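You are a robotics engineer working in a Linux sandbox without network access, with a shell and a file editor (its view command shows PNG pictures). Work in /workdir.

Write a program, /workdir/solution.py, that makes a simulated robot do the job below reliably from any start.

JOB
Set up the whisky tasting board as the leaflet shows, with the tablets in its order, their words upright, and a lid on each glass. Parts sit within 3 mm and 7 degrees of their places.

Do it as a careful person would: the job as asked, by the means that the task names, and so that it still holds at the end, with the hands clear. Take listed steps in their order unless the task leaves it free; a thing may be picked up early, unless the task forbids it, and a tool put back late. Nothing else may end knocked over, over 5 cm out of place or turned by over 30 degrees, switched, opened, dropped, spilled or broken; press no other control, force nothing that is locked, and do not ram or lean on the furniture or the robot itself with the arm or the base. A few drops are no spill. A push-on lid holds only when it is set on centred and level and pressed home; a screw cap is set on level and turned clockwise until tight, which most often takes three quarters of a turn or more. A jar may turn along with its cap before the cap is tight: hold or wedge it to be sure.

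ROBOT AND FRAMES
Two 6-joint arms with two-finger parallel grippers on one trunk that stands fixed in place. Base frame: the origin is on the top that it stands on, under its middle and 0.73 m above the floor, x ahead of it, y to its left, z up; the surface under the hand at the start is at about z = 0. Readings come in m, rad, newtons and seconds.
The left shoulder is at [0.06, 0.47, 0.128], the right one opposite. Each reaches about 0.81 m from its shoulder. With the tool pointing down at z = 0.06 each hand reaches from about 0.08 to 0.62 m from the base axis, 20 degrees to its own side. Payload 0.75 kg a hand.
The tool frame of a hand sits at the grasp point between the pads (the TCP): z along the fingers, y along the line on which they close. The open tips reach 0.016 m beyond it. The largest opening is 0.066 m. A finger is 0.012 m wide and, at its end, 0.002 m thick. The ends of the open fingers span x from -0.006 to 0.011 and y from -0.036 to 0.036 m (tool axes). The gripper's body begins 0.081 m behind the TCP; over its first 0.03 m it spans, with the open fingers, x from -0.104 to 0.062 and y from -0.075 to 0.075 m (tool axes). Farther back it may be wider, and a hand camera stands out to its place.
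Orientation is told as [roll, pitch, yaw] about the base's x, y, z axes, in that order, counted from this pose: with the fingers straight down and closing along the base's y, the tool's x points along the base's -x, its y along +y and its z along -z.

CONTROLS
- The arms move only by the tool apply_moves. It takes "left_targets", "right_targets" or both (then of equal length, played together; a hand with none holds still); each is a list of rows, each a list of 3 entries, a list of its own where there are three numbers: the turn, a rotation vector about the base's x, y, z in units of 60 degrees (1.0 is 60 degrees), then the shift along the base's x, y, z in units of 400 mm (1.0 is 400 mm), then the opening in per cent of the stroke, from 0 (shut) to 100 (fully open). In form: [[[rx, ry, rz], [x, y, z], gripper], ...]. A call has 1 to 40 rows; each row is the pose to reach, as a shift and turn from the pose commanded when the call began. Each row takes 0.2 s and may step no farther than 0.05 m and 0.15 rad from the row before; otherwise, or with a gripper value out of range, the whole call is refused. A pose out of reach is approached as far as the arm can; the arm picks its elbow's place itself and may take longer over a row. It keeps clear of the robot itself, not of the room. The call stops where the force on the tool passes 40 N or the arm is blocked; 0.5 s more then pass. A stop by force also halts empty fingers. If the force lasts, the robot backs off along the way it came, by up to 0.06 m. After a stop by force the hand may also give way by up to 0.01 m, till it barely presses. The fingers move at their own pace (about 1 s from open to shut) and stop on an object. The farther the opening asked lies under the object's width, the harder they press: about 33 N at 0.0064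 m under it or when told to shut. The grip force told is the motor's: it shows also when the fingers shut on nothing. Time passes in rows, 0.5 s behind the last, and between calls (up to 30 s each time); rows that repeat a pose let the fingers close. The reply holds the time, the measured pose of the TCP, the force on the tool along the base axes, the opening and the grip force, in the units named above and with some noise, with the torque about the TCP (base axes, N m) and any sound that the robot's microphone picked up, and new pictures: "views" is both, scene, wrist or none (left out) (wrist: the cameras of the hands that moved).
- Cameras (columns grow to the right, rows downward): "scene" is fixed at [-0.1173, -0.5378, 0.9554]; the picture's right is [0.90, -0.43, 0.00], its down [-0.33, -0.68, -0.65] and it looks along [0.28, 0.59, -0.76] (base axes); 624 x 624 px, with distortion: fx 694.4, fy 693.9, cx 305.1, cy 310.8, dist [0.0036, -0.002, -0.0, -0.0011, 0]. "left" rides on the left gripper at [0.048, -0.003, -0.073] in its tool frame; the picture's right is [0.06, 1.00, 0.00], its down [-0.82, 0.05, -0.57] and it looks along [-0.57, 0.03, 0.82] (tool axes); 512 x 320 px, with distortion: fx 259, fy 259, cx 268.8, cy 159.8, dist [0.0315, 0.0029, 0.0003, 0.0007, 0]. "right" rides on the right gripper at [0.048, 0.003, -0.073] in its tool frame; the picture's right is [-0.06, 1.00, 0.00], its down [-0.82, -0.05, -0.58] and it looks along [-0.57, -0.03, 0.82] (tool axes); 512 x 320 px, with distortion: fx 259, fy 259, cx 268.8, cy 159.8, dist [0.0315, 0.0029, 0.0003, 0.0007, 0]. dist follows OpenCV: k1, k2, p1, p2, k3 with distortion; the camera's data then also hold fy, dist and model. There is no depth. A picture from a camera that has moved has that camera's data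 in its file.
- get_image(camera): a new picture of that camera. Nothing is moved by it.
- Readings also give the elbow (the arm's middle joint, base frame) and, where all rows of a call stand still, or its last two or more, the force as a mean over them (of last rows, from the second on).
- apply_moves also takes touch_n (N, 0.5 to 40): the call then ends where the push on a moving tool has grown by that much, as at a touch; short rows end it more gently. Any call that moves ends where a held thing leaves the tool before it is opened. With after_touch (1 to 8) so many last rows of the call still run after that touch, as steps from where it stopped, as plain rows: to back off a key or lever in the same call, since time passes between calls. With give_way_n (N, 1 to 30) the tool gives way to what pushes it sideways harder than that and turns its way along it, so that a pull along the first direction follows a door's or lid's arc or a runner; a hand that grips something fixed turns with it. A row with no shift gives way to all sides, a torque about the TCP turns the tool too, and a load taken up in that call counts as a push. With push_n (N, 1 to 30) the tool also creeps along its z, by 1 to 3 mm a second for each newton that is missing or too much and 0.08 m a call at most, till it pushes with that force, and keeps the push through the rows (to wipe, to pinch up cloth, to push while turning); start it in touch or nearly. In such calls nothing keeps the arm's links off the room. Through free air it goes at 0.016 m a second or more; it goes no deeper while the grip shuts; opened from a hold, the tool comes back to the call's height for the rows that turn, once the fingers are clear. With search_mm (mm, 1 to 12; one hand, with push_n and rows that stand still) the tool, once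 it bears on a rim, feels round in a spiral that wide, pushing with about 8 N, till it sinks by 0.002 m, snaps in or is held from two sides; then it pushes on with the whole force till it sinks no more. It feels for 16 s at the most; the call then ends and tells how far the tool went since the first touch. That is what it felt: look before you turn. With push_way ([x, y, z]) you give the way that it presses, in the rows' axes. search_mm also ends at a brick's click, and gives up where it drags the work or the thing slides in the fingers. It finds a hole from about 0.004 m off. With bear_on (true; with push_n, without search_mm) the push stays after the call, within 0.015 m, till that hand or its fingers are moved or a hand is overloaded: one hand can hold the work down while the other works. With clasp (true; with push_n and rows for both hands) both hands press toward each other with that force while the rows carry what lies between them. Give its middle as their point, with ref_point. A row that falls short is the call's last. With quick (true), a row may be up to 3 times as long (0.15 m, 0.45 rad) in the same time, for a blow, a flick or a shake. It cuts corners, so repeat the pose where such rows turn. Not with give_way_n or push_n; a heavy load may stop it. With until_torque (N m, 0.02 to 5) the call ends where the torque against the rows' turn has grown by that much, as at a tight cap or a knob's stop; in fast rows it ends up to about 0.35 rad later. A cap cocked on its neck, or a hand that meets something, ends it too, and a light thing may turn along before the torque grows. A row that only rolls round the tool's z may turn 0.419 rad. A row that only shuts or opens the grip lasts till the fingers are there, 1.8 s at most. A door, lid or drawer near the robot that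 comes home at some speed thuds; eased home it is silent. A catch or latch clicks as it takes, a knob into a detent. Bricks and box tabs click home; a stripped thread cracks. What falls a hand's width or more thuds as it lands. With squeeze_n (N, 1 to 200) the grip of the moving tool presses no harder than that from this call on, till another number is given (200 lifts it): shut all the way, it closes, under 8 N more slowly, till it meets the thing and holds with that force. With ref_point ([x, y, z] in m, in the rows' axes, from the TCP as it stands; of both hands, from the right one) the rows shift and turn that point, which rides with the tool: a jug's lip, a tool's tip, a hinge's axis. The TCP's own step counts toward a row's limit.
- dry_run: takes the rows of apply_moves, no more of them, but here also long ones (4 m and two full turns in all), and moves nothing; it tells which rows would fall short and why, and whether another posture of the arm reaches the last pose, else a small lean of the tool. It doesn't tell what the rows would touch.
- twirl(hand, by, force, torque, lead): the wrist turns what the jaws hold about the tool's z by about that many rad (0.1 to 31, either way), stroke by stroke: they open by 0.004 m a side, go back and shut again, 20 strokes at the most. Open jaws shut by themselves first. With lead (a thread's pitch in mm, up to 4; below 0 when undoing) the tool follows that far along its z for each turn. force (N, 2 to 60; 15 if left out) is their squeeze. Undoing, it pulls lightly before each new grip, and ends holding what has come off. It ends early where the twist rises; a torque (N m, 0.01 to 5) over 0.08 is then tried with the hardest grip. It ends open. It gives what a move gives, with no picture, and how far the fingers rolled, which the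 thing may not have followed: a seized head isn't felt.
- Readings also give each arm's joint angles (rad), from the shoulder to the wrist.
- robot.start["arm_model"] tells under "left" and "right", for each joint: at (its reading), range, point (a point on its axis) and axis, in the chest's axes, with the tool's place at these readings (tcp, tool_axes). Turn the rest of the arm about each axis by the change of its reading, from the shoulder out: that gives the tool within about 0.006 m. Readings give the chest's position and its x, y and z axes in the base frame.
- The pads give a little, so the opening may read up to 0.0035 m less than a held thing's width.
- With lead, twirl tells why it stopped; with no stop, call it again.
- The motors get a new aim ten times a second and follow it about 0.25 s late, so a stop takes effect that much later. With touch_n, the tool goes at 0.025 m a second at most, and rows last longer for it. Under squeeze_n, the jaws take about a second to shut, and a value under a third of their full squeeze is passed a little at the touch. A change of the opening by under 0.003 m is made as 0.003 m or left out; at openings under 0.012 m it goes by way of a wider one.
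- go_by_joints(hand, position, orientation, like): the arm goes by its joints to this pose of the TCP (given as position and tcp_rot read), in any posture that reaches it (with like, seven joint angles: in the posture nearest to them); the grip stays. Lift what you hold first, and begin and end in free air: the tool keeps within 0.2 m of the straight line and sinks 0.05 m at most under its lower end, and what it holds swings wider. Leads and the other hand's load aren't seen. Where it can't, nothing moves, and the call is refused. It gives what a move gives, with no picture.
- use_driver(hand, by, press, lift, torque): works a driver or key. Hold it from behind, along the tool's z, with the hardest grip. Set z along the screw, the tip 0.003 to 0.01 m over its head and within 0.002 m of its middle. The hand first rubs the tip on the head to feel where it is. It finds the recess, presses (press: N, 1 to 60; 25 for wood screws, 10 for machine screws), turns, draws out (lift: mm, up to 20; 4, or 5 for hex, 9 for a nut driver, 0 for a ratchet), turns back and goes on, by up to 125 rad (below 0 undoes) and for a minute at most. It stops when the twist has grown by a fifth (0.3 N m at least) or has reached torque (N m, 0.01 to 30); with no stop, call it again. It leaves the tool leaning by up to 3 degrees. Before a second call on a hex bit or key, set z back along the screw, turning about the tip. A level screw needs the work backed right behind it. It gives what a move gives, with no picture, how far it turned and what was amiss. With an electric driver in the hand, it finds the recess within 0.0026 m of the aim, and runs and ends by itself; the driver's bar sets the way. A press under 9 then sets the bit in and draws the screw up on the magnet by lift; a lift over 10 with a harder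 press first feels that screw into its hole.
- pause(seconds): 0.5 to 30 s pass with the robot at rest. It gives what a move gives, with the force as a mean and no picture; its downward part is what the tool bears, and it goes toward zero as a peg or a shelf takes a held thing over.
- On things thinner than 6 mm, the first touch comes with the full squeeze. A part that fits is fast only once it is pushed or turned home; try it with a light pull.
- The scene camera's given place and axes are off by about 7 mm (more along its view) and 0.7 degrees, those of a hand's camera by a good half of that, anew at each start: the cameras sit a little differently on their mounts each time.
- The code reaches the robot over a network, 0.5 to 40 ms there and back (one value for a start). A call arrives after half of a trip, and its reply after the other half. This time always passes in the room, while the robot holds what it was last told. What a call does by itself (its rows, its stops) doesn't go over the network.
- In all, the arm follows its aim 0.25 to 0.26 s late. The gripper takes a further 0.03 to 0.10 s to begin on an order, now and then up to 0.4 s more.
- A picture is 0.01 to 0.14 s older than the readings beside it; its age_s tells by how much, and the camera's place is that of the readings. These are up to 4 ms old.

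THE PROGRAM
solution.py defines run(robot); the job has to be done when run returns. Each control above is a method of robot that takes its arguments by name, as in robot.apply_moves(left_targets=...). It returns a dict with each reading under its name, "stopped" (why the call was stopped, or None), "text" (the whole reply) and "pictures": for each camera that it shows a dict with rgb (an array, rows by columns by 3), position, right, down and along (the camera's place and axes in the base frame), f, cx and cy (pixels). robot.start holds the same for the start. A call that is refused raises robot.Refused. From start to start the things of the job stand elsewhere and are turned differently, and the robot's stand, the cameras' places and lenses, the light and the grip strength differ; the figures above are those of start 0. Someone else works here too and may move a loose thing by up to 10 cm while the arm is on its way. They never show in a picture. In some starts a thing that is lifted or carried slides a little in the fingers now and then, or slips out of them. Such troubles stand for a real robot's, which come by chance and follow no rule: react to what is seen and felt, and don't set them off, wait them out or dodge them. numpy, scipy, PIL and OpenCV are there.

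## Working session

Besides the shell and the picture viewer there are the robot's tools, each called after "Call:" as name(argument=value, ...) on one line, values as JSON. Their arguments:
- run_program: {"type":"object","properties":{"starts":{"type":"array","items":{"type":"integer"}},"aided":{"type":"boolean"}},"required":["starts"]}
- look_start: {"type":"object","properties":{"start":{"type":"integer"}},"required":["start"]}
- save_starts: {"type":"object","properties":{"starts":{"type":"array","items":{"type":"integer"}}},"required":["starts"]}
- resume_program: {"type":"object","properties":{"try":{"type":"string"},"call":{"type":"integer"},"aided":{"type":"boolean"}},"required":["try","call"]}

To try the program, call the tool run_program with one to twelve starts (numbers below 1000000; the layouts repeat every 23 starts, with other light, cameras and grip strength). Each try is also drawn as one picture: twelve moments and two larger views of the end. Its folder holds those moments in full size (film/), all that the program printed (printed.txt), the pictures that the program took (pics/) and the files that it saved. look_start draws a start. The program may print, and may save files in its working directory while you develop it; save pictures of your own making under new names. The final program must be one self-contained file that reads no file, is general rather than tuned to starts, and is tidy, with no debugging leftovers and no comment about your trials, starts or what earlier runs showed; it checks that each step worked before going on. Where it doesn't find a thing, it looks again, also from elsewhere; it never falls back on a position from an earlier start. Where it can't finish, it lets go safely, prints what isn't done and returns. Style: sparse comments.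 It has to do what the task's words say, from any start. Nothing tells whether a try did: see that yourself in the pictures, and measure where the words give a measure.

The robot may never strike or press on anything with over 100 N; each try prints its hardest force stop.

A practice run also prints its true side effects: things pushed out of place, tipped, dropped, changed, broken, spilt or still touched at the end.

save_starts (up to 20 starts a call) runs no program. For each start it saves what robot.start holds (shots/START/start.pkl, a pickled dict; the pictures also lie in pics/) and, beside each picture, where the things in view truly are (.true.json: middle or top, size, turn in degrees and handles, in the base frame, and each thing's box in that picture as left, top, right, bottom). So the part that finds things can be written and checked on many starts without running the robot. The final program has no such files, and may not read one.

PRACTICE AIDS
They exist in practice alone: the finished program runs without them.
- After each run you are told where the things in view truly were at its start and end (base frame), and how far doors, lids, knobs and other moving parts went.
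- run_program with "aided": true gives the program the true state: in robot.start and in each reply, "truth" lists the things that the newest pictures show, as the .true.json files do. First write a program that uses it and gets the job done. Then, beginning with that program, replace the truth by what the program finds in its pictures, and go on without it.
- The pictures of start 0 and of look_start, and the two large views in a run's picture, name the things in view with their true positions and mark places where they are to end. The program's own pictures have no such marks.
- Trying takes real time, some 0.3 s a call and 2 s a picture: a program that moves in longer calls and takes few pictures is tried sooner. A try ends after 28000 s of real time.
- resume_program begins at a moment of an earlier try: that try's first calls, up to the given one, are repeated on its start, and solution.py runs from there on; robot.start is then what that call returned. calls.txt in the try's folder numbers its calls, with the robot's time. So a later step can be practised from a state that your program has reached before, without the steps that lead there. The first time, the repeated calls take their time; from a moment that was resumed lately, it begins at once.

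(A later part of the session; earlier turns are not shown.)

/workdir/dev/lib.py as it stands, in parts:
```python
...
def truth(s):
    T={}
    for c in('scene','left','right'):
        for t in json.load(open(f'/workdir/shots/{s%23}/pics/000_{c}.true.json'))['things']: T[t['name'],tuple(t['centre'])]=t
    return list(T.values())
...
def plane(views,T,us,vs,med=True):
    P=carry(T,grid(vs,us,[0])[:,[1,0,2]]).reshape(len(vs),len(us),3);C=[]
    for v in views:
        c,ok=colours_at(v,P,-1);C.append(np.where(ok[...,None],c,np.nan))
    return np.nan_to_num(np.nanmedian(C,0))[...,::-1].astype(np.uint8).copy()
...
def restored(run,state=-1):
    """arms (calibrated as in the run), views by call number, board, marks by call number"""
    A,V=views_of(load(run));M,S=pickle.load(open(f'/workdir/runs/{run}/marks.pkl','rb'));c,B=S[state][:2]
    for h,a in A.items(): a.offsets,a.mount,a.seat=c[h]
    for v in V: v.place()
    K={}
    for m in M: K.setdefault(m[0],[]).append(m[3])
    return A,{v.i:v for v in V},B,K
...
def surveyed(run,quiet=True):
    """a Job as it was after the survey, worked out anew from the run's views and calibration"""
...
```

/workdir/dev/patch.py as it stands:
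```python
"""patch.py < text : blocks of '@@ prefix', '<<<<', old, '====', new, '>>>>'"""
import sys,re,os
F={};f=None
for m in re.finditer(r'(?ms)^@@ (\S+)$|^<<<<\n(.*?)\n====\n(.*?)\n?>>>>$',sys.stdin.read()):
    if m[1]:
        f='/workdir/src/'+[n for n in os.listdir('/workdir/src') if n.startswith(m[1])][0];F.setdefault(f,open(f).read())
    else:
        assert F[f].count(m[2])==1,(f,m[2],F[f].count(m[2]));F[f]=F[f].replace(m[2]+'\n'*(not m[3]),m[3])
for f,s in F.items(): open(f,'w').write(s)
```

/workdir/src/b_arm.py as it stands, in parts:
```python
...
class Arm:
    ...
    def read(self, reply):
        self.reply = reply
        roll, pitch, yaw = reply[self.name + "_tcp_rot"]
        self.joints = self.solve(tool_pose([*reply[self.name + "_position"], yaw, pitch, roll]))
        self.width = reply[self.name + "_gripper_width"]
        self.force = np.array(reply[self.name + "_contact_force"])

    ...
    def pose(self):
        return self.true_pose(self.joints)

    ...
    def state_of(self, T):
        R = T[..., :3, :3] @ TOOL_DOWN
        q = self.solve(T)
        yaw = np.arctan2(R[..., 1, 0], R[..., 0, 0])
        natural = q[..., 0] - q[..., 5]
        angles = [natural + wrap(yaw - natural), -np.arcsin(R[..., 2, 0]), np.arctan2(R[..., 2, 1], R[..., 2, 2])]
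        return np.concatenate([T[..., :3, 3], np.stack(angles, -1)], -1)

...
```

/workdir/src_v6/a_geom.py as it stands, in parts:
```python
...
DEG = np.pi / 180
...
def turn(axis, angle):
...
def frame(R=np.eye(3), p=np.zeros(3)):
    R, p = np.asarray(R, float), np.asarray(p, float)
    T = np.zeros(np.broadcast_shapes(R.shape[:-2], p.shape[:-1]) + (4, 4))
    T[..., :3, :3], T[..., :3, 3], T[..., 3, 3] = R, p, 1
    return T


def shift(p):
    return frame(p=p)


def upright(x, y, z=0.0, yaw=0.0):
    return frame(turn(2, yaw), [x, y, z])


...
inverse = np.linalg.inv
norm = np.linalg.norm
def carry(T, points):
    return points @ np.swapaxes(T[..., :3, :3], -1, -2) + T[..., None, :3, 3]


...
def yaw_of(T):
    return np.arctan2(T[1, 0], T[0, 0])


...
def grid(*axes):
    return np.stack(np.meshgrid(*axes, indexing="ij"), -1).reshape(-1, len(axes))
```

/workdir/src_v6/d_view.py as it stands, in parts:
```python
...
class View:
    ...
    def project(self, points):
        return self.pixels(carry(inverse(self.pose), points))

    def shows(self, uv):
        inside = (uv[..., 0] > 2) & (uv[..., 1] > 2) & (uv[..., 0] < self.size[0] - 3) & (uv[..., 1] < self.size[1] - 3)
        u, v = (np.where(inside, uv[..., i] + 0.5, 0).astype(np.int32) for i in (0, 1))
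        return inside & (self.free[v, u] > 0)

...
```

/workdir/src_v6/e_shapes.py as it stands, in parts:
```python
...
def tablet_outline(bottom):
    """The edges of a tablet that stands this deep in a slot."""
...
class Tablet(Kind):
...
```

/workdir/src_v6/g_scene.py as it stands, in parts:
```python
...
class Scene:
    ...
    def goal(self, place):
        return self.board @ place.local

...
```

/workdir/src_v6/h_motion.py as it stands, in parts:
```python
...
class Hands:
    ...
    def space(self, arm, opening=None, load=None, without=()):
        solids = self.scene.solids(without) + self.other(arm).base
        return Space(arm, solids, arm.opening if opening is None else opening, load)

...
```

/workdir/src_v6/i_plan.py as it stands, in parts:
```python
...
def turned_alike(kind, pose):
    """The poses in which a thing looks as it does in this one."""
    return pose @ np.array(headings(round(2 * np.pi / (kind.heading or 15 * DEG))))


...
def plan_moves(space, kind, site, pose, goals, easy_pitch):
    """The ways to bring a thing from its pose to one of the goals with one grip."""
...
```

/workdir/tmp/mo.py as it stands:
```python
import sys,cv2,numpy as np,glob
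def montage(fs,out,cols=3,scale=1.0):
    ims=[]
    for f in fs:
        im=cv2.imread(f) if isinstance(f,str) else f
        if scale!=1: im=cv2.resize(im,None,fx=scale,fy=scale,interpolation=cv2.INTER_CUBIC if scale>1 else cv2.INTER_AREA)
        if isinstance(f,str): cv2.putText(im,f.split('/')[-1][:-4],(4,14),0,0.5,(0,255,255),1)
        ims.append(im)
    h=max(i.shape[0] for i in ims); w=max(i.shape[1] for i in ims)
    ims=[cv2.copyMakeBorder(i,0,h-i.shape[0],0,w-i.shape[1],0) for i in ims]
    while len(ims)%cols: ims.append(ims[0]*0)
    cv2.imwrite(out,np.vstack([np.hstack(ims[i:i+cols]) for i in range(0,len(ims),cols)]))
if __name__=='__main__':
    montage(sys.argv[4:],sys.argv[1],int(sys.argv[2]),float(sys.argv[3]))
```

Call:
run_program(starts=[200,202,204,205,207,209,211,213,216,220,221,222])

```text
start 200: the program ran to its end; ended at 944 s after 761 calls; force stops 0; side effects: none; picture: runs/026_start200/film.png
truly, at the start (base frame, m): tasting board middle [0.384, 0.223, 0.012], turned -104.0 degrees; nosing glass middle [0.296, 0.508, 0.063], turned 75.0 degrees; nosing lid middle [0.343, -0.013, 0.013], turned 93.0 degrees; yellow tablet middle [0.263, 0.32, 0.027], turned -90.0 degrees; nosing glass middle [0.44, 0.456, 0.063], turned -42.0 degrees; nosing lid middle [0.117, 0.347, 0.013], turned 130.0 degrees; red tablet middle [0.263, 0.25, 0.027], turned -90.0 degrees; nosing glass middle [0.445, -0.054, 0.063], turned -40.0 degrees; nosing lid middle [0.141, 0.061, 0.013], turned -171.0 degrees; blue tablet middle [0.263, 0.39, 0.027], turned -90.0 degrees; little jug middle [0.163, -0.058, 0.034], turned 166.0 degrees; perished seal middle [0.458, -0.44, 0.004], turned 90.0 degrees; optic top middle [0.458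, -0.36, 0.01], turned 90.0 degrees; sight glass middle [0.458, -0.28, 0.026], turned 90.0 degrees; optic leaflet middle [0.627, -0.32, 0.133], turned -90.0 degrees; corked nut middle [0.458, -0.21, 0.021], turned 90.0 degrees
truly, at the end (base frame, m): tasting board middle [0.378, 0.223, 0.012], turned -103.0 degrees; nosing glass middle [0.405, 0.263, 0.077], turned 77.0 degrees; nosing lid middle [0.405, 0.264, 0.145], turned 96.0 degrees; yellow tablet middle [0.368, 0.354, 0.031], turned -104.0 degrees; nosing glass middle [0.388, 0.185, 0.077], turned -41.0 degrees; nosing lid middle [0.425, 0.341, 0.145], turned 133.0 degrees; red tablet middle [0.35, 0.277, 0.031], turned -103.0 degrees; nosing glass middle [0.424, 0.34, 0.077], turned -36.0 degrees; nosing lid middle [0.388, 0.185, 0.145], turned -168.0 degrees; blue tablet middle [0.331, 0.198, 0.031], turned -103.0 degrees; little jug middle [0.349, 0.093, 0.048], turned -104.0 degrees; new seal middle [0.328, -0.44, 0.004], turned 90.0 degrees; perished seal middle [0.458, -0.44, 0.004], turned 90.0 degrees; optic top middle [0.458, -0.36, 0.01], turned 90.0 degrees; sight glass middle [0.458, -0.28, 0.026], turned 90.0 degrees; optic leaflet middle [0.627, -0.32, 0.133], turned -90.0 degrees
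Looking again, since the red tablet does not go home.

start 202: the program ran to its end; ended at 717 s after 506 calls; force stops 0; side effects: none; picture: runs/026_start202/film.png
truly, at the start (base frame, m): tasting board middle [0.35, 0.134, 0.012], turned 96.0 degrees; nosing glass middle [0.294, 0.365, 0.063], turned 30.0 degrees; nosing lid middle [0.073, 0.228, 0.013], turned -112.0 degrees; yellow tablet middle [0.213, 0.27, 0.027], turned -90.0 degrees; nosing glass middle [0.41, 0.412, 0.063], turned 41.0 degrees; nosing lid middle [0.382, -0.175, 0.013], turned 34.0 degrees; red tablet middle [0.213, 0.2, 0.027], turned -90.0 degrees; nosing glass middle [0.171, 0.111, 0.063], turned -157.0 degrees; nosing lid middle [0.117, -0.094, 0.013], turned 137.0 degrees; blue tablet middle [0.213, 0.34, 0.027], turned -90.0 degrees; little jug middle [0.28, -0.104, 0.034], turned 119.0 degrees; scrap tray middle [0.278, -0.235, 0.011], turned -90.0 degrees; tasting board leaflet middle [0.577, 0.16, 0.133], turned -90.0 degrees; corked nut middle [0.408, -0.26, 0.021], turned 90.0 degrees; sight glass middle [0.408, -0.33, 0.026], turned 90.0 degrees
truly, at the end (base frame, m): tasting board middle [0.35, 0.134, 0.012], turned 96.0 degrees; nosing glass middle [0.338, 0.088, 0.077], turned 22.0 degrees; nosing lid middle [0.346, 0.007, 0.145], turned -135.0 degrees; yellow tablet middle [0.404, 0.014, 0.031], turned 96.0 degrees; nosing glass middle [0.329, 0.168, 0.077], turned 33.0 degrees; nosing lid middle [0.329, 0.167, 0.145], turned 43.0 degrees; red tablet middle [0.395, 0.094, 0.031], turned -84.0 degrees; nosing glass middle [0.347, 0.008, 0.077], turned -152.0 degrees; nosing lid middle [0.337, 0.087, 0.145], turned 143.0 degrees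; blue tablet middle [0.386, 0.174, 0.031], turned -84.0 degrees; little jug middle [0.335, 0.266, 0.048], turned 96.0 degrees; optic top middle [0.408, -0.41, 0.01], turned 90.0 degrees; sight glass middle [0.408, -0.33, 0.026], turned 90.0 degrees; new seal middle [0.278, -0.49, 0.004], turned 90.0 degrees; perished seal middle [0.408, -0.49, 0.004], turned 90.0 degrees; optic leaflet middle [0.577, -0.37, 0.133], turned -90.0 degrees

start 204: the program ran to its end; ended at 653 s after 446 calls; force stops 0; side effects: none; picture: runs/026_start204/film.png
truly, at the start (base frame, m): tasting board middle [0.359, 0.208, 0.012], turned 84.0 degrees; nosing glass middle [0.288, 0.466, 0.063], turned 31.0 degrees; nosing lid middle [0.136, 0.316, 0.013], turned -104.0 degrees; yellow tablet middle [0.213, 0.27, 0.027], turned -90.0 degrees; nosing glass middle [0.386, 0.519, 0.063], turned -171.0 degrees; nosing lid middle [0.17, 0.035, 0.013], turned -174.0 degrees; red tablet middle [0.213, 0.2, 0.027], turned -90.0 degrees; nosing glass middle [0.34, -0.041, 0.063], turned -140.0 degrees; nosing lid middle [0.247, -0.043, 0.013], turned 87.0 degrees; blue tablet middle [0.213, 0.34, 0.027], turned -90.0 degrees; little jug middle [0.141, -0.046, 0.034], turned 172.0 degrees; perished seal middle [0.408, -0.49, 0.004], turned 90.0 degrees; optic top middle [0.408, -0.41, 0.01], turned 90.0 degrees; sight glass middle [0.408, -0.33, 0.026], turned 90.0 degrees; optic leaflet middle [0.577, -0.37, 0.133], turned -90.0 degrees; corked nut middle [0.408, -0.26, 0.021], turned 90.0 degrees
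truly, at the end (base frame, m): tasting board middle [0.359, 0.208, 0.012], turned 84.0 degrees; nosing glass middle [0.327, 0.086, 0.077], turned 26.0 degrees; nosing lid middle [0.344, 0.245, 0.145], turned -110.0 degrees; yellow tablet middle [0.386, 0.08, 0.031], turned -96.0 degrees; nosing glass middle [0.336, 0.166, 0.077], turned -177.0 degrees; nosing lid middle [0.327, 0.085, 0.145], turned -179.0 degrees; red tablet middle [0.394, 0.159, 0.031], turned -95.0 degrees; nosing glass middle [0.343, 0.245, 0.077], turned -130.0 degrees; nosing lid middle [0.336, 0.165, 0.145], turned 82.0 degrees; blue tablet middle [0.402, 0.239, 0.031], turned -95.0 degrees; little jug middle [0.372, 0.341, 0.048], turned 85.0 degrees; optic top middle [0.408, -0.41, 0.01], turned 90.0 degrees; sight glass middle [0.408, -0.33, 0.026], turned 90.0 degrees; new seal middle [0.278, -0.49, 0.004], turned 90.0 degrees; perished seal middle [0.408, -0.49, 0.004], turned 90.0 degrees; optic leaflet middle [0.577, -0.37, 0.133], turned -90.0 degrees

start 205: the program ran to its end; ended at 709 s after 525 calls; force stops 0; side effects: none; picture: runs/026_start205/film.png
truly, at the start (base frame, m): tasting board middle [0.41, 0.203, 0.012], turned -96.0 degrees; nosing glass middle [0.211, 0.364, 0.063], turned -160.0 degrees; nosing lid middle [0.279, 0.122, 0.013], turned -96.0 degrees; yellow tablet middle [0.263, 0.32, 0.027], turned -90.0 degrees; nosing glass middle [0.42, 0.496, 0.063], turned -95.0 degrees; nosing lid middle [0.194, 0.055, 0.013], turned -120.0 degrees; red tablet middle [0.263, 0.25, 0.027], turned -90.0 degrees; nosing glass middle [0.099, 0.094, 0.063], turned -116.0 degrees; nosing lid middle [0.341, -0.024, 0.013], turned 81.0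 degrees; blue tablet middle [0.263, 0.39, 0.027], turned -90.0 degrees; little jug middle [0.45, -0.131, 0.034], turned -126.0 degrees; scrap tray middle [0.328, -0.185, 0.011], turned -90.0 degrees; corked nut middle [0.458, -0.21, 0.021], turned 90.0 degrees; sight glass middle [0.458, -0.28, 0.026], turned 90.0 degrees; tasting board leaflet middle [0.605, 0.205, 0.133], turned -87.0 degrees; optic top middle [0.458, -0.36, 0.01], turned 90.0 degrees
truly, at the end (base frame, m): tasting board middle [0.41, 0.202, 0.012], turned -96.0 degrees; nosing glass middle [0.44, 0.326, 0.077], turned -165.0 degrees; nosing lid middle [0.432, 0.246, 0.145], turned -100.0 degrees; yellow tablet middle [0.382, 0.33, 0.031], turned -96.0 degrees; nosing glass middle [0.425, 0.166, 0.077], turned -100.0 degrees; nosing lid middle [0.425, 0.166, 0.145], turned -125.0 degrees; red tablet middle [0.374, 0.251, 0.031], turned -96.0 degrees; nosing glass middle [0.433, 0.246, 0.077], turned -167.0 degrees; nosing lid middle [0.44, 0.326, 0.145], turned 88.0 degrees; blue tablet middle [0.366, 0.172, 0.031], turned -95.0 degrees; little jug middle [0.398, 0.07, 0.048], turned -94.0 degrees; new seal middle [0.328, -0.44, 0.004], turned 90.0 degrees; perished seal middle [0.458, -0.44, 0.004], turned 90.0 degrees; optic top middle [0.458, -0.36, 0.01], turned 90.0 degrees; sight glass middle [0.458, -0.28, 0.026], turned 90.0 degrees; optic leaflet middle [0.627, -0.32, 0.133], turned -90.0 degrees

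start 207: the program ran to its end; ended at 767 s after 504 calls; force stops 0; side effects: none; picture: runs/026_start207/film.png
truly, at the start (base frame, m): tasting board middle [0.381, 0.131, 0.012], turned -80.0 degrees; nosing glass middle [0.452, 0.46, 0.063], turned 172.0 degrees; nosing lid middle [0.098, 0.15, 0.013], turned -116.0 degrees; yellow tablet middle [0.213, 0.27, 0.027], turned -90.0 degrees; nosing glass middle [0.337, 0.374, 0.063], turned 101.0 degrees; nosing lid middle [0.152, 0.046, 0.013], turned -66.0 degrees; red tablet middle [0.213, 0.2, 0.027], turned -90.0 degrees; nosing glass middle [0.41, -0.148, 0.063], turned 134.0 degrees; nosing lid middle [0.118, -0.12, 0.013], turned 62.0 degrees; blue tablet middle [0.213, 0.34, 0.027], turned -90.0 degrees; little jug middle [0.225, -0.06, 0.034], turned 113.0 degrees; perished seal middle [0.408, -0.49, 0.004], turned 90.0 degrees; optic top middle [0.408, -0.41, 0.01], turned 90.0 degrees; sight glass middle [0.408, -0.33, 0.026], turned 90.0 degrees; new seal middle [0.278, -0.49, 0.004], turned 90.0 degrees; optic leaflet middle [0.577, -0.37, 0.133], turned -90.0 degrees
truly, at the end (base frame, m): tasting board middle [0.381, 0.131, 0.012], turned -80.0 degrees; nosing glass middle [0.39, 0.179, 0.077], turned 168.0 degrees; nosing lid middle [0.404, 0.101, 0.145], turned -119.0 degrees; yellow tablet middle [0.32, 0.246, 0.031], turned -80.0 degrees; nosing glass middle [0.404, 0.1, 0.077], turned 97.0 degrees; nosing lid middle [0.391, 0.178, 0.145], turned -72.0 degrees; red tablet middle [0.334, 0.168, 0.031], turned -80.0 degrees; nosing glass middle [0.377, 0.257, 0.077], turned 130.0 degrees; nosing lid middle [0.376, 0.257, 0.145], turned 56.0 degrees;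 blue tablet middle [0.348, 0.089, 0.031], turned -80.0 degrees; little jug middle [0.404, 0.0, 0.048], turned -81.0 degrees; optic top middle [0.408, -0.41, 0.01], turned 90.0 degrees; new seal middle [0.278, -0.49, 0.004], turned 90.0 degrees; sight glass middle [0.408, -0.33, 0.026], turned 90.0 degrees; perished seal middle [0.408, -0.49, 0.004], turned 90.0 degrees; optic leaflet middle [0.577, -0.37, 0.133], turned -90.0 degrees
Looking again, since the lid is not in the fingers.

start 209: the program ran to its end; ended at 680 s after 467 calls; force stops 0; side effects: none; picture: runs/026_start209/film.png
truly, at the start (base frame, m): tasting board middle [0.394, 0.156, 0.012], turned 81.0 degrees; nosing glass middle [0.338, 0.487, 0.063], turned -76.0 degrees; nosing lid middle [0.258, 0.497, 0.013], turned 104.0 degrees; yellow tablet middle [0.263, 0.27, 0.027], turned -90.0 degrees; nosing glass middle [0.452, 0.462, 0.063], turned -20.0 degrees; nosing lid middle [0.183, 0.209, 0.013], turned 29.0 degrees; red tablet middle [0.263, 0.2, 0.027], turned -90.0 degrees; nosing glass middle [0.352, -0.113, 0.063], turned 111.0 degrees; nosing lid middle [0.148, -0.077, 0.013], turned -18.0 degrees; blue tablet middle [0.263, 0.34, 0.027], turned -90.0 degrees; little jug middle [0.221, 0.066, 0.034], turned -163.0 degrees; scrap tray middle [0.328, -0.235, 0.011], turned -90.0 degrees; tasting board leaflet middle [0.605, 0.16, 0.133], turned -89.0 degrees; corked nut middle [0.458, -0.26, 0.021], turned 90.0 degrees; sight glass middle [0.458, -0.33, 0.026], turned 90.0 degrees
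truly, at the end (base frame, m): tasting board middle [0.394, 0.156, 0.012], turned 81.0 degrees; nosing glass middle [0.369, 0.115, 0.077], turned -95.0 degrees; nosing lid middle [0.356, 0.036, 0.145], turned 111.0 degrees; yellow tablet middle [0.413, 0.026, 0.031], turned -99.0 degrees; nosing glass middle [0.355, 0.035, 0.077], turned -18.0 degrees; nosing lid middle [0.369, 0.115, 0.145], turned 35.0 degrees; red tablet middle [0.426, 0.105, 0.031], turned -99.0 degrees; nosing glass middle [0.381, 0.193, 0.077], turned 113.0 degrees; nosing lid middle [0.381, 0.194, 0.145], turned -9.0 degrees; blue tablet middle [0.439, 0.184, 0.031], turned -100.0 degrees; little jug middle [0.416, 0.287, 0.048], turned 81.0 degrees; new seal middle [0.328, -0.49, 0.004], turned 90.0 degrees; optic top middle [0.458, -0.41, 0.01], turned 90.0 degrees; sight glass middle [0.458, -0.33, 0.026], turned 90.0 degrees; perished seal middle [0.458, -0.49, 0.004], turned 90.0 degrees; scrap tray middle [0.328, -0.235, 0.011], turned -90.0 degrees

start 211: the program ran to its end; ended at 705 s after 476 calls; force stops 0; side effects: none; picture: runs/026_start211/film.png
truly, at the start (base frame, m): tasting board middle [0.341, 0.132, 0.012], turned -108.0 degrees; nosing glass middle [0.279, 0.446, 0.063], turned 151.0 degrees; nosing lid middle [0.14, 0.278, 0.013], turned -107.0 degrees; yellow tablet middle [0.213, 0.27, 0.027], turned -90.0 degrees; nosing glass middle [0.412, 0.443, 0.063], turned 141.0 degrees; nosing lid middle [0.142, -0.101, 0.013], turned 105.0 degrees; red tablet middle [0.213, 0.2, 0.027], turned -90.0 degrees; nosing glass middle [0.405, -0.171, 0.063], turned 120.0 degrees; nosing lid middle [0.128, 0.1, 0.013], turned -160.0 degrees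; blue tablet middle [0.213, 0.34, 0.027], turned -90.0 degrees; little jug middle [0.314, -0.108, 0.034], turned -73.0 degrees; perished seal middle [0.408, -0.49, 0.004], turned 90.0 degrees; optic top middle [0.408, -0.41, 0.01], turned 90.0 degrees; sight glass middle [0.408, -0.33, 0.026], turned 90.0 degrees; new seal middle [0.278, -0.49, 0.004], turned 90.0 degrees; optic leaflet middle [0.577, -0.37, 0.133], turned -90.0 degrees
truly, at the end (base frame, m): tasting board middle [0.342, 0.132, 0.012], turned -108.0 degrees; nosing glass middle [0.348, 0.093, 0.077], turned 148.0 degrees; nosing lid middle [0.372, 0.17, 0.145], turned -109.0 degrees; yellow tablet middle [0.342, 0.263, 0.031], turned -108.0 degrees; nosing glass middle [0.372, 0.169, 0.077], turned 138.0 degrees; nosing lid middle [0.397, 0.246, 0.145], turned 103.0 degrees; red tablet middle [0.317, 0.186, 0.031], turned -108.0 degrees; nosing glass middle [0.398, 0.247, 0.077], turned 119.0 degrees; nosing lid middle [0.348, 0.092, 0.145], turned -163.0 degrees; blue tablet middle [0.292, 0.112, 0.031], turned -108.0 degrees; little jug middle [0.3, 0.005, 0.048], turned -111.0 degrees; optic top middle [0.408, -0.41, 0.01], turned 90.0 degrees; sight glass middle [0.408, -0.33, 0.026], turned 90.0 degrees; new seal middle [0.278, -0.49, 0.004], turned 90.0 degrees; perished seal middle [0.408, -0.49, 0.004], turned 90.0 degrees; optic leaflet middle [0.577, -0.37, 0.133], turned -90.0 degrees

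start 213: the program ran to its end; ended at 700 s after 475 calls; force stops 0; side effects: none; picture: runs/026_start213/film.png
truly, at the start (base frame, m): tasting board middle [0.33, 0.178, 0.012], turned -96.0 degrees; nosing glass middle [0.097, 0.23, 0.063], turned 129.0 degrees; nosing lid middle [0.233, -0.047, 0.013], turned 51.0 degrees; yellow tablet middle [0.213, 0.27, 0.027], turned -90.0 degrees; nosing glass middle [0.414, 0.437, 0.063], turned 63.0 degrees; nosing lid middle [0.197, 0.098, 0.013], turned -170.0 degrees; red tablet middle [0.213, 0.2, 0.027], turned -90.0 degrees; nosing glass middle [0.388, -0.148, 0.063], turned 52.0 degrees; nosing lid middle [0.105, 0.105, 0.013], turned -159.0 degrees; blue tablet middle [0.213, 0.34, 0.027], turned -90.0 degrees; little jug middle [0.138, -0.156, 0.034], turned -163.0 degrees; optic top middle [0.408, -0.41, 0.01], turned 90.0 degrees; perished seal middle [0.408, -0.49, 0.004], turned 90.0 degrees; sight glass middle [0.408, -0.33, 0.026], turned 90.0 degrees; optic leaflet middle [0.577, -0.37, 0.133], turned -90.0 degrees; corked nut middle [0.408, -0.26, 0.021], turned 90.0 degrees
truly, at the end (base frame, m): tasting board middle [0.33, 0.178, 0.012], turned -96.0 degrees; nosing glass middle [0.353, 0.222, 0.077], turned 124.0 degrees; nosing lid middle [0.362, 0.301, 0.145], turned 44.0 degrees; yellow tablet middle [0.303, 0.307, 0.031], turned -96.0 degrees; nosing glass middle [0.344, 0.143, 0.077], turned 58.0 degrees; nosing lid middle [0.344, 0.142, 0.145], turned -175.0 degrees; red tablet middle [0.295, 0.226, 0.031], turned -96.0 degrees; nosing glass middle [0.362, 0.301, 0.077], turned 61.0 degrees; nosing lid middle [0.354, 0.221, 0.145], turned -165.0 degrees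; blue tablet middle [0.287, 0.147, 0.031], turned -96.0 degrees; little jug middle [0.317, 0.045, 0.048], turned -96.0 degrees; optic top middle [0.408, -0.41, 0.01], turned 90.0 degrees; sight glass middle [0.408, -0.33, 0.026], turned 90.0 degrees; perished seal middle [0.408, -0.49, 0.004], turned 90.0 degrees; optic leaflet middle [0.577, -0.37, 0.133], turned -90.0 degrees; corked nut middle [0.408, -0.26, 0.021], turned 90.0 degrees

start 216: the program ran to its end; ended at 848 s after 584 calls; force stops 0; side effects: none; picture: runs/026_start216/film.png
truly, at the start (base frame, m): tasting board middle [0.359, 0.205, 0.012], turned -89.0 degrees; nosing glass middle [0.331, 0.457, 0.028], turned -113.0 degrees; nosing lid middle [0.199, 0.217, 0.013], turned 76.0 degrees; yellow tablet middle [0.263, 0.32, 0.027], turned -90.0 degrees; nosing glass middle [0.385, 0.49, 0.063], turned 128.0 degrees; nosing lid middle [0.127, 0.26, 0.013], turned 84.0 degrees; red tablet middle [0.263, 0.25, 0.027], turned -90.0 degrees; nosing glass middle [0.49, -0.064, 0.063], turned -4.0 degrees; nosing lid middle [0.477, 0.141, 0.013], turned 163.0 degrees; blue tablet middle [0.263, 0.39, 0.027], turned -90.0 degrees; little jug middle [0.31, -0.069, 0.034], turned -20.0 degrees; scrap tray middle [0.328, -0.185, 0.011], turned -90.0 degrees; corked nut middle [0.458, -0.21, 0.021], turned 90.0 degrees; sight glass middle [0.458, -0.28, 0.026], turned 90.0 degrees; tasting board leaflet middle [0.627, 0.21, 0.133], turned -90.0 degrees; optic top middle [0.458, -0.36, 0.01], turned 90.0 degrees
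truly, at the end (base frame, m): tasting board middle [0.359, 0.205, 0.012], turned -89.0 degrees; nosing glass middle [0.375, 0.252, 0.077], turned -81.0 degrees; nosing lid middle [0.375, 0.252, 0.145], turned 80.0 degrees; yellow tablet middle [0.317, 0.329, 0.031], turned -89.0 degrees; nosing glass middle [0.376, 0.171, 0.077], turned 128.0 degrees; nosing lid middle [0.377, 0.171, 0.145], turned 79.0 degrees; red tablet middle [0.318, 0.249, 0.031], turned -89.0 degrees; nosing glass middle [0.375, 0.331, 0.077], turned -2.0 degrees; nosing lid middle [0.376, 0.332, 0.145], turned 163.0 degrees; blue tablet middle [0.319, 0.17, 0.031], turned -89.0 degrees; little jug middle [0.362, 0.071, 0.048], turned -88.0 degrees; new seal middle [0.328, -0.44, 0.004], turned 90.0 degrees; perished seal middle [0.458, -0.44, 0.004], turned 90.0 degrees; optic top middle [0.458, -0.36, 0.01], turned 90.0 degrees; sight glass middle [0.458, -0.28, 0.026], turned 90.0 degrees; optic leaflet middle [0.627, -0.32, 0.133], turned -90.0 degrees

start 220: the program ran to its end; ended at 697 s after 482 calls; force stops 0; side effects: none; picture: runs/026_start220/film.png
truly, at the start (base frame, m): tasting board middle [0.374, 0.202, 0.012], turned -87.0 degrees; nosing glass middle [0.565, 0.449, 0.063], turned -18.0 degrees; nosing lid middle [0.269, -0.069, 0.013], turned -109.0 degrees; yellow tablet middle [0.213, 0.27, 0.027], turned -90.0 degrees; nosing glass middle [0.439, 0.517, 0.063], turned -164.0 degrees; nosing lid middle [0.085, 0.226, 0.013], turned 170.0 degrees; red tablet middle [0.213, 0.2, 0.027], turned -90.0 degrees; nosing glass middle [0.382, -0.115, 0.063], turned -171.0 degrees; nosing lid middle [0.177, -0.068, 0.013], turned -92.0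 degrees; blue tablet middle [0.213, 0.34, 0.027], turned -90.0 degrees; little jug middle [0.141, 0.076, 0.034], turned -25.0 degrees; perished seal middle [0.408, -0.49, 0.004], turned 90.0 degrees; optic top middle [0.408, -0.41, 0.01], turned 90.0 degrees; sight glass middle [0.408, -0.33, 0.026], turned 90.0 degrees; new seal middle [0.278, -0.49, 0.004], turned 90.0 degrees; optic leaflet middle [0.577, -0.37, 0.133], turned -90.0 degrees
truly, at the end (base frame, m): tasting board middle [0.374, 0.202, 0.012], turned -87.0 degrees; nosing glass middle [0.39, 0.247, 0.077], turned -15.0 degrees; nosing lid middle [0.386, 0.326, 0.145], turned -106.0 degrees; yellow tablet middle [0.327, 0.324, 0.031], turned -87.0 degrees; nosing glass middle [0.394, 0.169, 0.077], turned -161.0 degrees; nosing lid middle [0.394, 0.168, 0.145], turned 173.0 degrees; red tablet middle [0.332, 0.245, 0.031], turned -87.0 degrees; nosing glass middle [0.385, 0.327, 0.077], turned -168.0 degrees; nosing lid middle [0.39, 0.247, 0.145], turned -90.0 degrees; blue tablet middle [0.335, 0.166, 0.031], turned -87.0 degrees; little jug middle [0.38, 0.069, 0.048], turned -86.0 degrees; optic top middle [0.408, -0.41, 0.01], turned 90.0 degrees; sight glass middle [0.408, -0.33, 0.026], turned 90.0 degrees; new seal middle [0.278, -0.49, 0.004], turned 90.0 degrees; perished seal middle [0.408, -0.49, 0.004], turned 90.0 degrees; optic leaflet middle [0.577, -0.37, 0.133], turned -90.0 degrees

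start 221: the program ran to its end; ended at 758 s after 494 calls; force stops 0; side effects: none; picture: runs/026_start221/film.png
truly, at the start (base frame, m): tasting board middle [0.286, 0.153, 0.012], turned 76.0 degrees; nosing glass middle [0.321, 0.457, 0.063], turned 126.0 degrees; nosing lid middle [0.353, -0.068, 0.013], turned 4.0 degrees; yellow tablet middle [0.163, 0.27, 0.027], turned -90.0 degrees; nosing glass middle [0.055, 0.284, 0.063], turned 61.0 degrees; nosing lid middle [0.127, -0.146, 0.013], turned -51.0 degrees; red tablet middle [0.163, 0.2, 0.027], turned -90.0 degrees; nosing glass middle [0.434, -0.108, 0.063], turned -162.0 degrees; nosing lid middle [0.061, 0.116, 0.013], turned 148.0 degrees; blue tablet middle [0.163, 0.34, 0.027], turned -90.0 degrees; little jug middle [0.242, -0.089, 0.034], turned 130.0 degrees; optic leaflet middle [0.527, -0.37, 0.133], turned -90.0 degrees; perished seal middle [0.358, -0.49, 0.004], turned 90.0 degrees; optic top middle [0.358, -0.41, 0.01], turned 90.0 degrees; sight glass middle [0.358, -0.33, 0.026], turned 90.0 degrees; corked nut middle [0.358, -0.26, 0.021], turned 90.0 degrees
truly, at the end (base frame, m): tasting board middle [0.286, 0.153, 0.012], turned 76.0 degrees; nosing glass middle [0.237, 0.037, 0.077], turned 128.0 degrees; nosing lid middle [0.276, 0.192, 0.145], turned 6.0 degrees; yellow tablet middle [0.294, 0.023, 0.031], turned -104.0 degrees; nosing glass middle [0.276, 0.192, 0.077], turned 122.0 degrees; nosing lid middle [0.257, 0.114, 0.145], turned -47.0 degrees; red tablet middle [0.314, 0.099, 0.031], turned -105.0 degrees; nosing glass middle [0.257, 0.114, 0.077], turned -146.0 degrees; nosing lid middle [0.236, 0.037, 0.145], turned 150.0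 degrees; blue tablet middle [0.334, 0.178, 0.031], turned 76.0 degrees; little jug middle [0.318, 0.282, 0.048], turned 76.0 degrees; optic top middle [0.358, -0.41, 0.01], turned 90.0 degrees; sight glass middle [0.358, -0.33, 0.026], turned 90.0 degrees; optic leaflet middle [0.527, -0.37, 0.133], turned -90.0 degrees; perished seal middle [0.358, -0.49, 0.004], turned 90.0 degrees; corked nut middle [0.358, -0.26, 0.021], turned 90.0 degrees

start 222: the program ran to its end; ended at 659 s after 467 calls; force stops 0; side effects: none; picture: runs/026_start222/film.png
truly, at the start (base frame, m): tasting board middle [0.364, 0.255, 0.012], turned -89.0 degrees; nosing glass middle [0.131, 0.338, 0.063], turned 22.0 degrees; nosing lid middle [0.073, 0.113, 0.013], turned 104.0 degrees; yellow tablet middle [0.213, 0.32, 0.027], turned -90.0 degrees; nosing glass middle [0.331, 0.487, 0.063], turned -136.0 degrees; nosing lid middle [0.2, 0.149, 0.013], turned -166.0 degrees; red tablet middle [0.213, 0.25, 0.027], turned -90.0 degrees; nosing glass middle [0.38, 0.006, 0.063], turned -69.0 degrees; nosing lid middle [0.179, 0.068, 0.013], turned -5.0 degrees; blue tablet middle [0.213, 0.39, 0.027], turned -90.0 degrees; little jug middle [0.239, -0.068, 0.034], turned 51.0 degrees; scrap tray middle [0.278, -0.185, 0.011], turned -90.0 degrees; tasting board leaflet middle [0.558, 0.24, 0.133], turned -85.0 degrees; corked nut middle [0.408, -0.21, 0.021], turned 90.0 degrees; sight glass middle [0.408, -0.28, 0.026], turned 90.0 degrees; optic top middle [0.408, -0.36, 0.01], turned 90.0 degrees
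truly, at the end (base frame, m): tasting board middle [0.364, 0.255, 0.012], turned -89.0 degrees; nosing glass middle [0.381, 0.381, 0.077], turned 97.0 degrees; nosing lid middle [0.381, 0.381, 0.145], turned 105.0 degrees; yellow tablet middle [0.323, 0.379, 0.031], turned -90.0 degrees; nosing glass middle [0.382, 0.221, 0.077], turned -136.0 degrees; nosing lid middle [0.382, 0.22, 0.145], turned -166.0 degrees; red tablet middle [0.323, 0.299, 0.031], turned -89.0 degrees; nosing glass middle [0.381, 0.301, 0.077], turned -68.0 degrees; nosing lid middle [0.381, 0.301, 0.145], turned -3.0 degrees; blue tablet middle [0.324, 0.219, 0.031], turned -89.0 degrees; little jug middle [0.366, 0.122, 0.048], turned -89.0 degrees; new seal middle [0.278, -0.44, 0.004], turned 90.0 degrees; perished seal middle [0.408, -0.44, 0.004], turned 90.0 degrees; optic top middle [0.408, -0.36, 0.01], turned 90.0 degrees; sight glass middle [0.408, -0.28, 0.026], turned 90.0 degrees; optic leaflet middle [0.577, -0.32, 0.133], turned -90.0 degrees
```

```bash
cd /workdir; cat > dev/judge.py <<'E'
"""stdin lines: start bx by byaw | then in the reply's order: glass lid yellow(yaw) glass lid red(yaw) glass lid blue(yaw) jug(yaw), mm"""
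import sys,numpy as np
for l in sys.stdin:
    v=list(map(float,l.split()));s=int(v[0]);b=np.array(v[1:3]);a=v[3];v=v[4:]
    G=[v[i*7:i*7+2] for i in range(3)];Ld=[v[i*7+2:i*7+4] for i in range(3)];T=[v[i*7+4:i*7+7] for i in range(3)];J=v[21:24];best=None
    for da in np.linspace(-.5,.5,11):
        c,n=np.cos(np.radians(a+da)),np.sin(np.radians(a+da));loc=lambda p:np.array([[c,n],[-n,c]])@(np.array(p[:2])-b)
        e=lambda P:max(min(np.hypot(*(loc(p)-[x,18])) for x in(-125,-45,35)) for p in P)
        r=[e(G),e(Ld),max(np.hypot(*(loc(p)-[x,-40])) for p,x in zip(T,(-125,-45,35))),np.hypot(*(loc(J)-[133,0]))]
        if da==0: nom=r
        if best is None or sum(np.square(r))<sum(np.square(best)): best=r
    print(s,'glass/lid/tablet/jug mm',np.round(nom,1),'best',np.round(best,1),'turns',[int((p[2]-a+180)%360-180) for p in T+[J]])
E
python3 dev/judge.py <<'E'
200 378 223 -103 405 263 405 264 368 354 -104 388 185 425 341 350 277 -103 424 340 388 185 331 198 -103 349 93 -104
202 350 134 96 338 88 346 7 404 14 96 329 168 329 167 395 94 -84 347 8 337 87 386 174 -84 335 266 96
204 359 208 84 327 86 344 245 386 80 -96 336 166 327 85 394 159 -95 343 245 336 165 402 239 -95 372 341 85
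205 410 202 -96 440 326 432 246 382 330 -96 425 166 425 166 374 251 -96 433 246 440 326 366 172 -95 398 70 -94
207 381 131 -80 390 179 404 101 320 246 -80 404 100 391 178 334 168 -80 377 257 376 257 348 89 -80 404 0 -81
209 394 156 81 369 115 356 36 413 26 -99 355 35 369 115 426 105 -99 381 193 381 194 439 184 -100 416 287 81
211 342 132 -108 348 93 372 170 342 263 -108 372 169 397 246 317 186 -108 398 247 348 92 292 112 -108 300 5 -111
213 330 178 -96 353 222 362 301 303 307 -96 344 143 344 142 295 226 -96 362 301 354 221 287 147 -96 317 45 -96
216 359 205 -89 375 252 375 252 317 329 -89 376 171 377 171 318 249 -89 375 331 376 332 319 170 -89 362 71 -88
220 374 202 -87 390 247 386 326 327 324 -87 394 169 394 168 332 245 -87 385 327 390 247 335 166 -87 380 69 -86
221 286 153 76 237 37 276 192 294 23 -104 276 192 257 114 314 99 -105 257 114 236 37 334 178 76 318 282 76
222 364 255 -89 381 381 381 381 323 379 -90 382 221 382 220 323 299 -89 381 301 381 301 324 219 -89 366 122 -89
E
```

```text
200 glass/lid/tablet/jug mm [0.8 1.4 1.4 1. ] best [0.8 1.4 1.4 1. ] turns [-1, 0, 0, -1]
202 glass/lid/tablet/jug mm [1.8 1.2 1.2 1.1] best [1.5 0.8 0.8 0.2] turns [0, -180, -180, 0]
204 glass/lid/tablet/jug mm [1.8 1.2 0.6 1.2] best [1.7 1.5 0.4 0.8] turns [-180, -179, -179, 1]
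205 glass/lid/tablet/jug mm [1.8 1.8 1.4 1.9] best [1.3 1.3 1.3 0.8] turns [0, 0, 1, 2]
207 glass/lid/tablet/jug mm [1.1 1.6 1.2 0.1] best [1.  1.6 1.1 0.3] turns [0, 0, 0, -1]
209 glass/lid/tablet/jug mm [1.7 0.9 1.  1.2] best [1.1 1.1 0.2 0.4] turns [-180, -180, 179, 0]
211 glass/lid/tablet/jug mm [1.7 1.3 1.5 1. ] best [1.7 1.3 1.5 1. ] turns [0, 0, 0, -3]
213 glass/lid/tablet/jug mm [1.7 1.4 0.9 1.2] best [1.7 1.5 0.8 0.8] turns [0, 0, 0, 0]
216 glass/lid/tablet/jug mm [2.1 2.1 0.9 1.2] best [2.1 2.1 0.9 1.2] turns [0, 0, 0, 1]
220 glass/lid/tablet/jug mm [1.  1.9 1.4 1. ] best [1.1 1.7 1.3 0.5] turns [0, 0, 0, 1]
221 glass/lid/tablet/jug mm [1.6 2.5 1.1 0.2] best [1.4 1.6 1.2 1.1] turns [-180, 179, 0, 0]
222 glass/lid/tablet/jug mm [1.4 1.4 1.2 0.3] best [0.9 0.9 0.7 0.4] turns [-1, 0, 0, 0]
```

View /workdir/runs/026_start204/film.png

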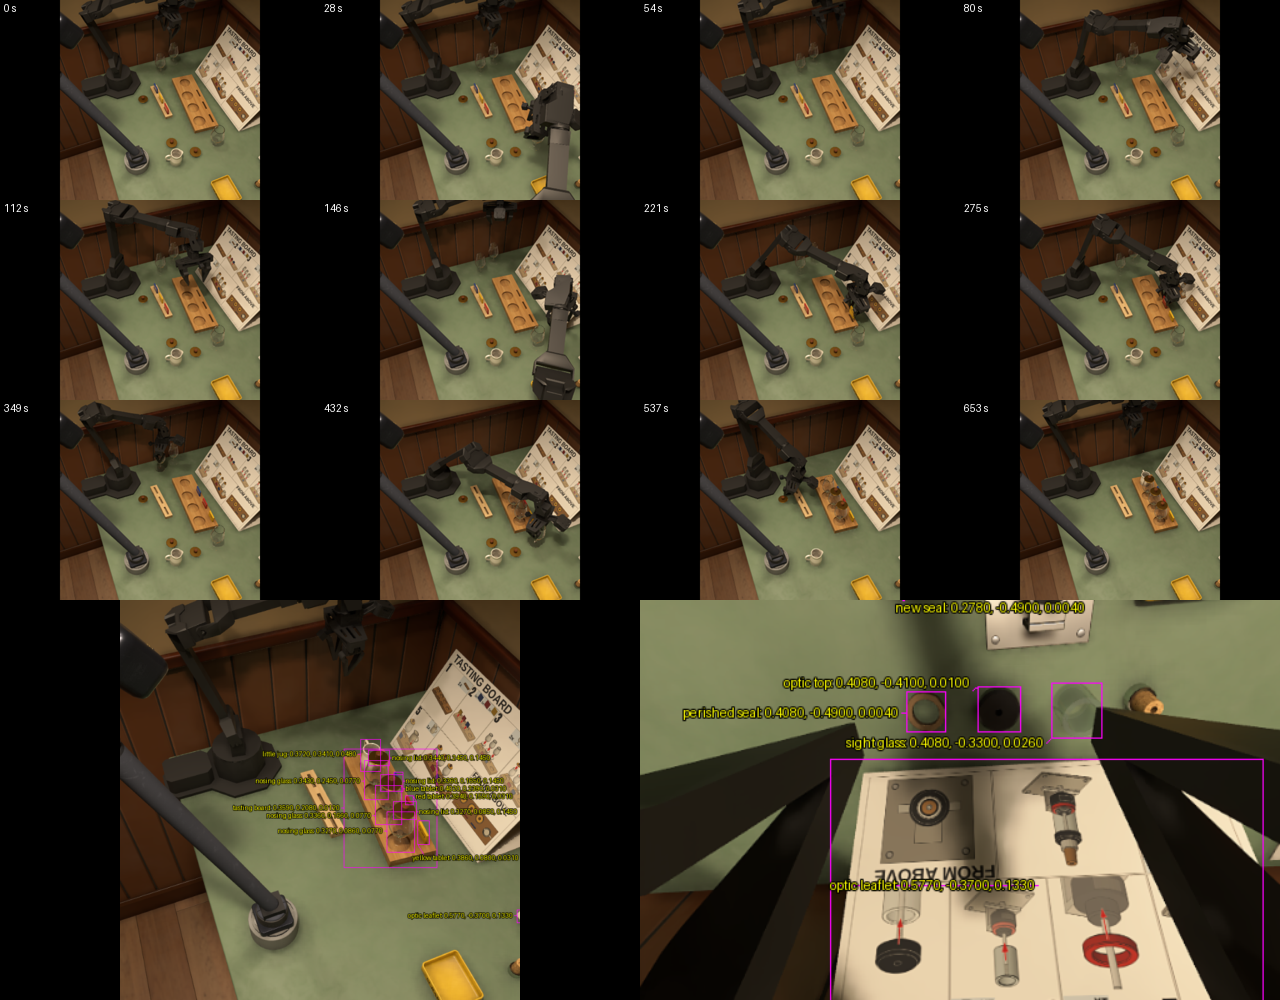

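```bash
cd /workdir && cat > tmp/faces.py <<'E'
exec(open('/workdir/dev/lib.py').read())
rows={}
for run in ('025_start100','025_start104','025_start107','025_start109'):
    A,V,B,K=restored(run,0);k=int(run.split('start')[1])
    N=open(f'/workdir/runs/{run}/notes.txt').read().splitlines();n=int([l for l in N if 'STATE' in l][0].split()[0])
    for t in truth(k):
        if 'tablet' not in t['name']: continue
        P=upright(*t['centre'][:2],0.005,t['yaw']*DEG)
        for side in (0,1):
            F=P@upright(0,0,0,np.pi*side)@shift([0,-.003,0])@frame(turn(0,np.pi/2))
            for i,v in V.items():
                if i>n: continue
                e=(inverse(F)@v.pose)[:3,3]-[0,.025,0];c=carry(F,grid([-.022,.022],[.01,.044],[0]))
                if not v.shows(v.project(c)).all() or (carry(inverse(v.pose),c)[:,2]<.03).any(): continue
                m=e[2]/norm(e)**2
                if m>rows.get((t['name'],side),(0,))[0]:
                    rows[t['name'],side]=(m,plane([v],F,np.arange(-150,150)*.0002,np.arange(260,0,-1)*.0002))
montage([np.clip(rows[n+' tablet',s][1]*1.4,0,255).astype(np.uint8) for s in(0,1) for n in('yellow','red','blue')],'/workdir/tmp/a.png',3)
E
python3 tmp/faces.py
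```

```text
(no output)
```

View /workdir/tmp/a.png

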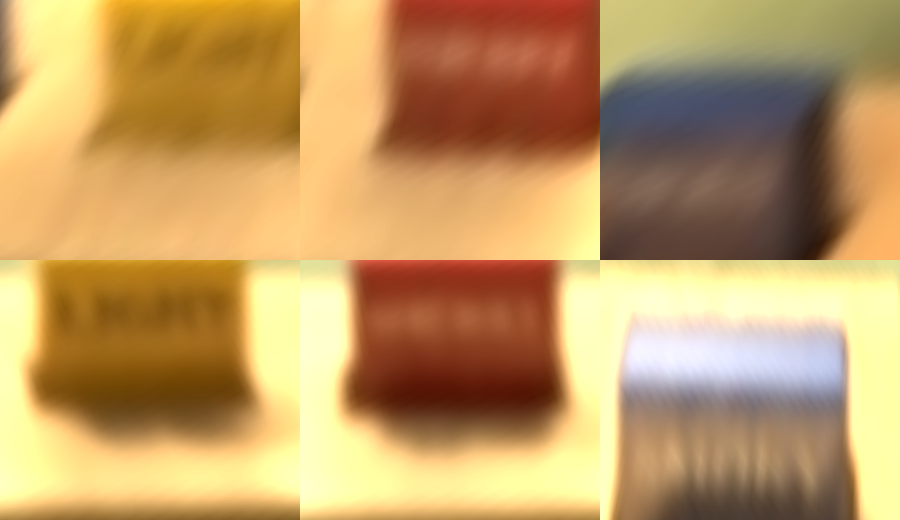

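```bash
cd /workdir && cat > tmp/flip.py <<'E'
exec(open('/workdir/dev/lib.py').read())
print({(round(t['yaw']),round(t['tilt'])) for k in range(23) for t in truth(k) if 'tablet' in t['name']})
for run in sorted(os.path.basename(d) for d in glob.glob('/workdir/runs/025*')):
    J=surveyed(run);out=[]
    for place in J.scene.places[:3]:
        t=[t for t in J.scene.things if t.tint==place.tint][0]
        if t.pose[0,1]<0: t.pose=t.pose@upright(0,0,0,np.pi)
        r=[]
        for g in turned_alike(Tablet,J.scene.goal(place)):
            P=sum((plan_moves(J.space(a,Tablet.sites[0].opening,without=[t]),Tablet,Tablet.sites[0],t.pose,g[None],20*DEG) for a in J.arms),[])
            p=min(P,key=lambda p:p.cost,default=None)
            r.append(p and '%.1f%s p%d'%(p.cost,p.arm.name[0],round(p.arm.state_of(g@inverse(p.grip))[4]/DEG)))
        out.append(r)
    print(run,int(run.split('start')[1])%23,round(yaw_of(J.scene.board)/DEG),out,flush=True)
E
python3 tmp/flip.py
```

```text
{(-90, 0)}
025_start100 8 -91 [['1.3l p0', '1.8l p0'], ['1.4l p0', '1.7l p0'], ['1.5l p-10', '1.9l p0']]
025_start101 9 -89 [['1.2l p0', '1.7l p0'], ['1.3l p0', '1.7l p0'], ['1.2l p0', '1.6l p0']]
025_start103 11 -89 [['1.3l p0', '1.7l p0'], ['1.3l p0', '1.7l p0'], ['1.9l p-10', '2.1l p-10']]
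025_start104 12 -92 [['1.2l p0', '1.7l p0'], ['1.2l p0', '1.6l p0'], ['1.2l p0', '1.7l p0']]
025_start106 14 76 [['2.2l p-10', '2.1l p10'], ['1.6l p0', '1.4l p0'], ['3.3l p20', '5.0l p-20']]
025_start107 15 -89 [['1.8l p10', '2.1l p-10'], ['1.3l p0', '1.7l p0'], ['1.2l p0', '1.7l p0']]
025_start109 17 -76 [['1.4l p0', '1.8l p0'], ['1.3l p0', '1.7l p0'], ['1.8l p10', '2.1l p10']]
025_start110 18 96 [['2.8l p-10', '3.2l p0'], ['2.1l p-10', '2.0l p10'], [None, None]]
025_start112 20 85 [['1.8l p0', '1.4l p0'], ['1.5l p0', '1.1l p0'], ['2.0l p-10', '1.9l p-10']]
025_start114 22 -89 [['1.8l p10', '2.0l p-10'], ['1.3l p0', '1.7l p0'], ['4.6l p-20', '4.8l p-20']]
```

```bash
cd /workdir && python3 dev/patch.py <<'E'
@@ e_
<<<<
    It repeats itself after a turn by heading, and sinks by depth into its place.
====
    It repeats itself after a turn by heading, which costs a plan turned_cost, and sinks by depth into its place.
>>>>
<<<<
    heading = None
====
    heading, turned_cost = None, 0
>>>>
<<<<
    heading = np.pi
    outline = tablet_outline(15)
====
    heading, turned_cost = np.pi, 2
    outline = tablet_outline(15)
>>>>
@@ i_
<<<<
    costs = takes[:, None] + puts + 0.1 * abs(swing)
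====
    costs = takes[:, None] + puts + 0.1 * abs(swing)
    costs[:, 1:] += kind.turned_cost
>>>>
@@ g_
<<<<
    """The pose of the tablet of this tint, found by its top edge."""
====
    """The pose of the tablet of this tint, found by its top edge. The face toward the robot is its front."""
>>>>
<<<<
            return [found.pose]
    return []
====
            return [max(turned_alike(Tablet, found.pose), key=lambda pose: pose[:2, 1] @ pose[:2, 3])]
    return []
>>>>
E
ls runs/026_start200/pics | tr '\n' ' ' | sed 's/\.png//g; s/[0-9]*_[a-z]*\.json//g; s/  */ /g; s/_left/l/g; s/_right/r/g' | cut -c1-900; head -c 600 runs/026_start200/calls.txt
```

```text
 000l 000r 000_scene 003r 006r 009r 011r 014r 017r 019r 022r 026l 028l 033l 035l 038l 040l 043l 045l 048l 050l 053l 056l 058l 061l 064l 066l 069l 071l 074l 078l 080l 084r 087r 089r 091r 094r 096r 099r 103l 114l 117l 119l 125l 148l 150l 156l 159l 161l 163l 169l 188l 197l 223l 230l 249l 258l 280l 286l 306l 312l 329l 338l 355l 366l 384l 387l 391l 408l 414l 438l 441l 443l 445l 448l 450l 452l 455l 461l 464l 466l 472l 492l 494l 500l 503l 505l 512l 529l 531l 537l 541l 543l 548l 560l 563l 565l 573l 576l 578l 584l 596l 599l 602l 607l 610l 612l 617l 630l 632l 638l 651l 654l 656l 663l 666l 668l 673l 683l 686l 688l 694l 697l 699l 703l 716l 719l 721l 731l 734l 736l 739l 757l 760l 762l 769l 772l 774l 779l 795l 798l 800l 802l 804l 806l 808l 810l 
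1 0.8 s go_by_joints
2 4.6 s apply_moves
3 5.3 s apply_moves
4 9.1 s apply_moves
5 9.8 s apply_moves
6 14.1 s apply_moves
7 14.9 s apply_moves
8 18.6 s apply_moves
9 19.3 s apply_moves
10 22.1 s apply_moves
11 22.8 s apply_moves
12 27.1 s apply_moves
13 27.9 s apply_moves
14 31.0 s apply_moves
15 31.8 s apply_moves
16 39.9 s apply_moves
17 40.6 s apply_moves
18 41.5 s go_by_joints
19 45.4 s apply_moves
20 46.1 s apply_moves
21 50.4 s apply_moves
22 51.1 s apply_moves
23 55.9 s apply_moves
24 58.6 s apply_moves
25 59.4 s apply_moves
26 62.7 s apply_moves
27 63.4 s apply_moves
28 67.2 s apply_mo
```

```bash
cd /workdir && cat > dev/pics.py <<'E'
"""pics.py RUN cols n n n"""
import sys,glob,cv2
sys.path.insert(0,'/workdir/tmp');from mo import montage
I=[]
for n in sys.argv[3:]:
    im=cv2.imread(glob.glob(f'/workdir/runs/{sys.argv[1]}/pics/{int(n):03d}_*.png')[0]);cv2.putText(im,n,(3,14),0,.5,(0,255,255));I.append(im)
montage(I,'/workdir/tmp/a.png',int(sys.argv[2]))
E
python3 dev/pics.py 026_start200 3 125 163 169 197 230 286 312 338 366
```

```text
(no output)
```

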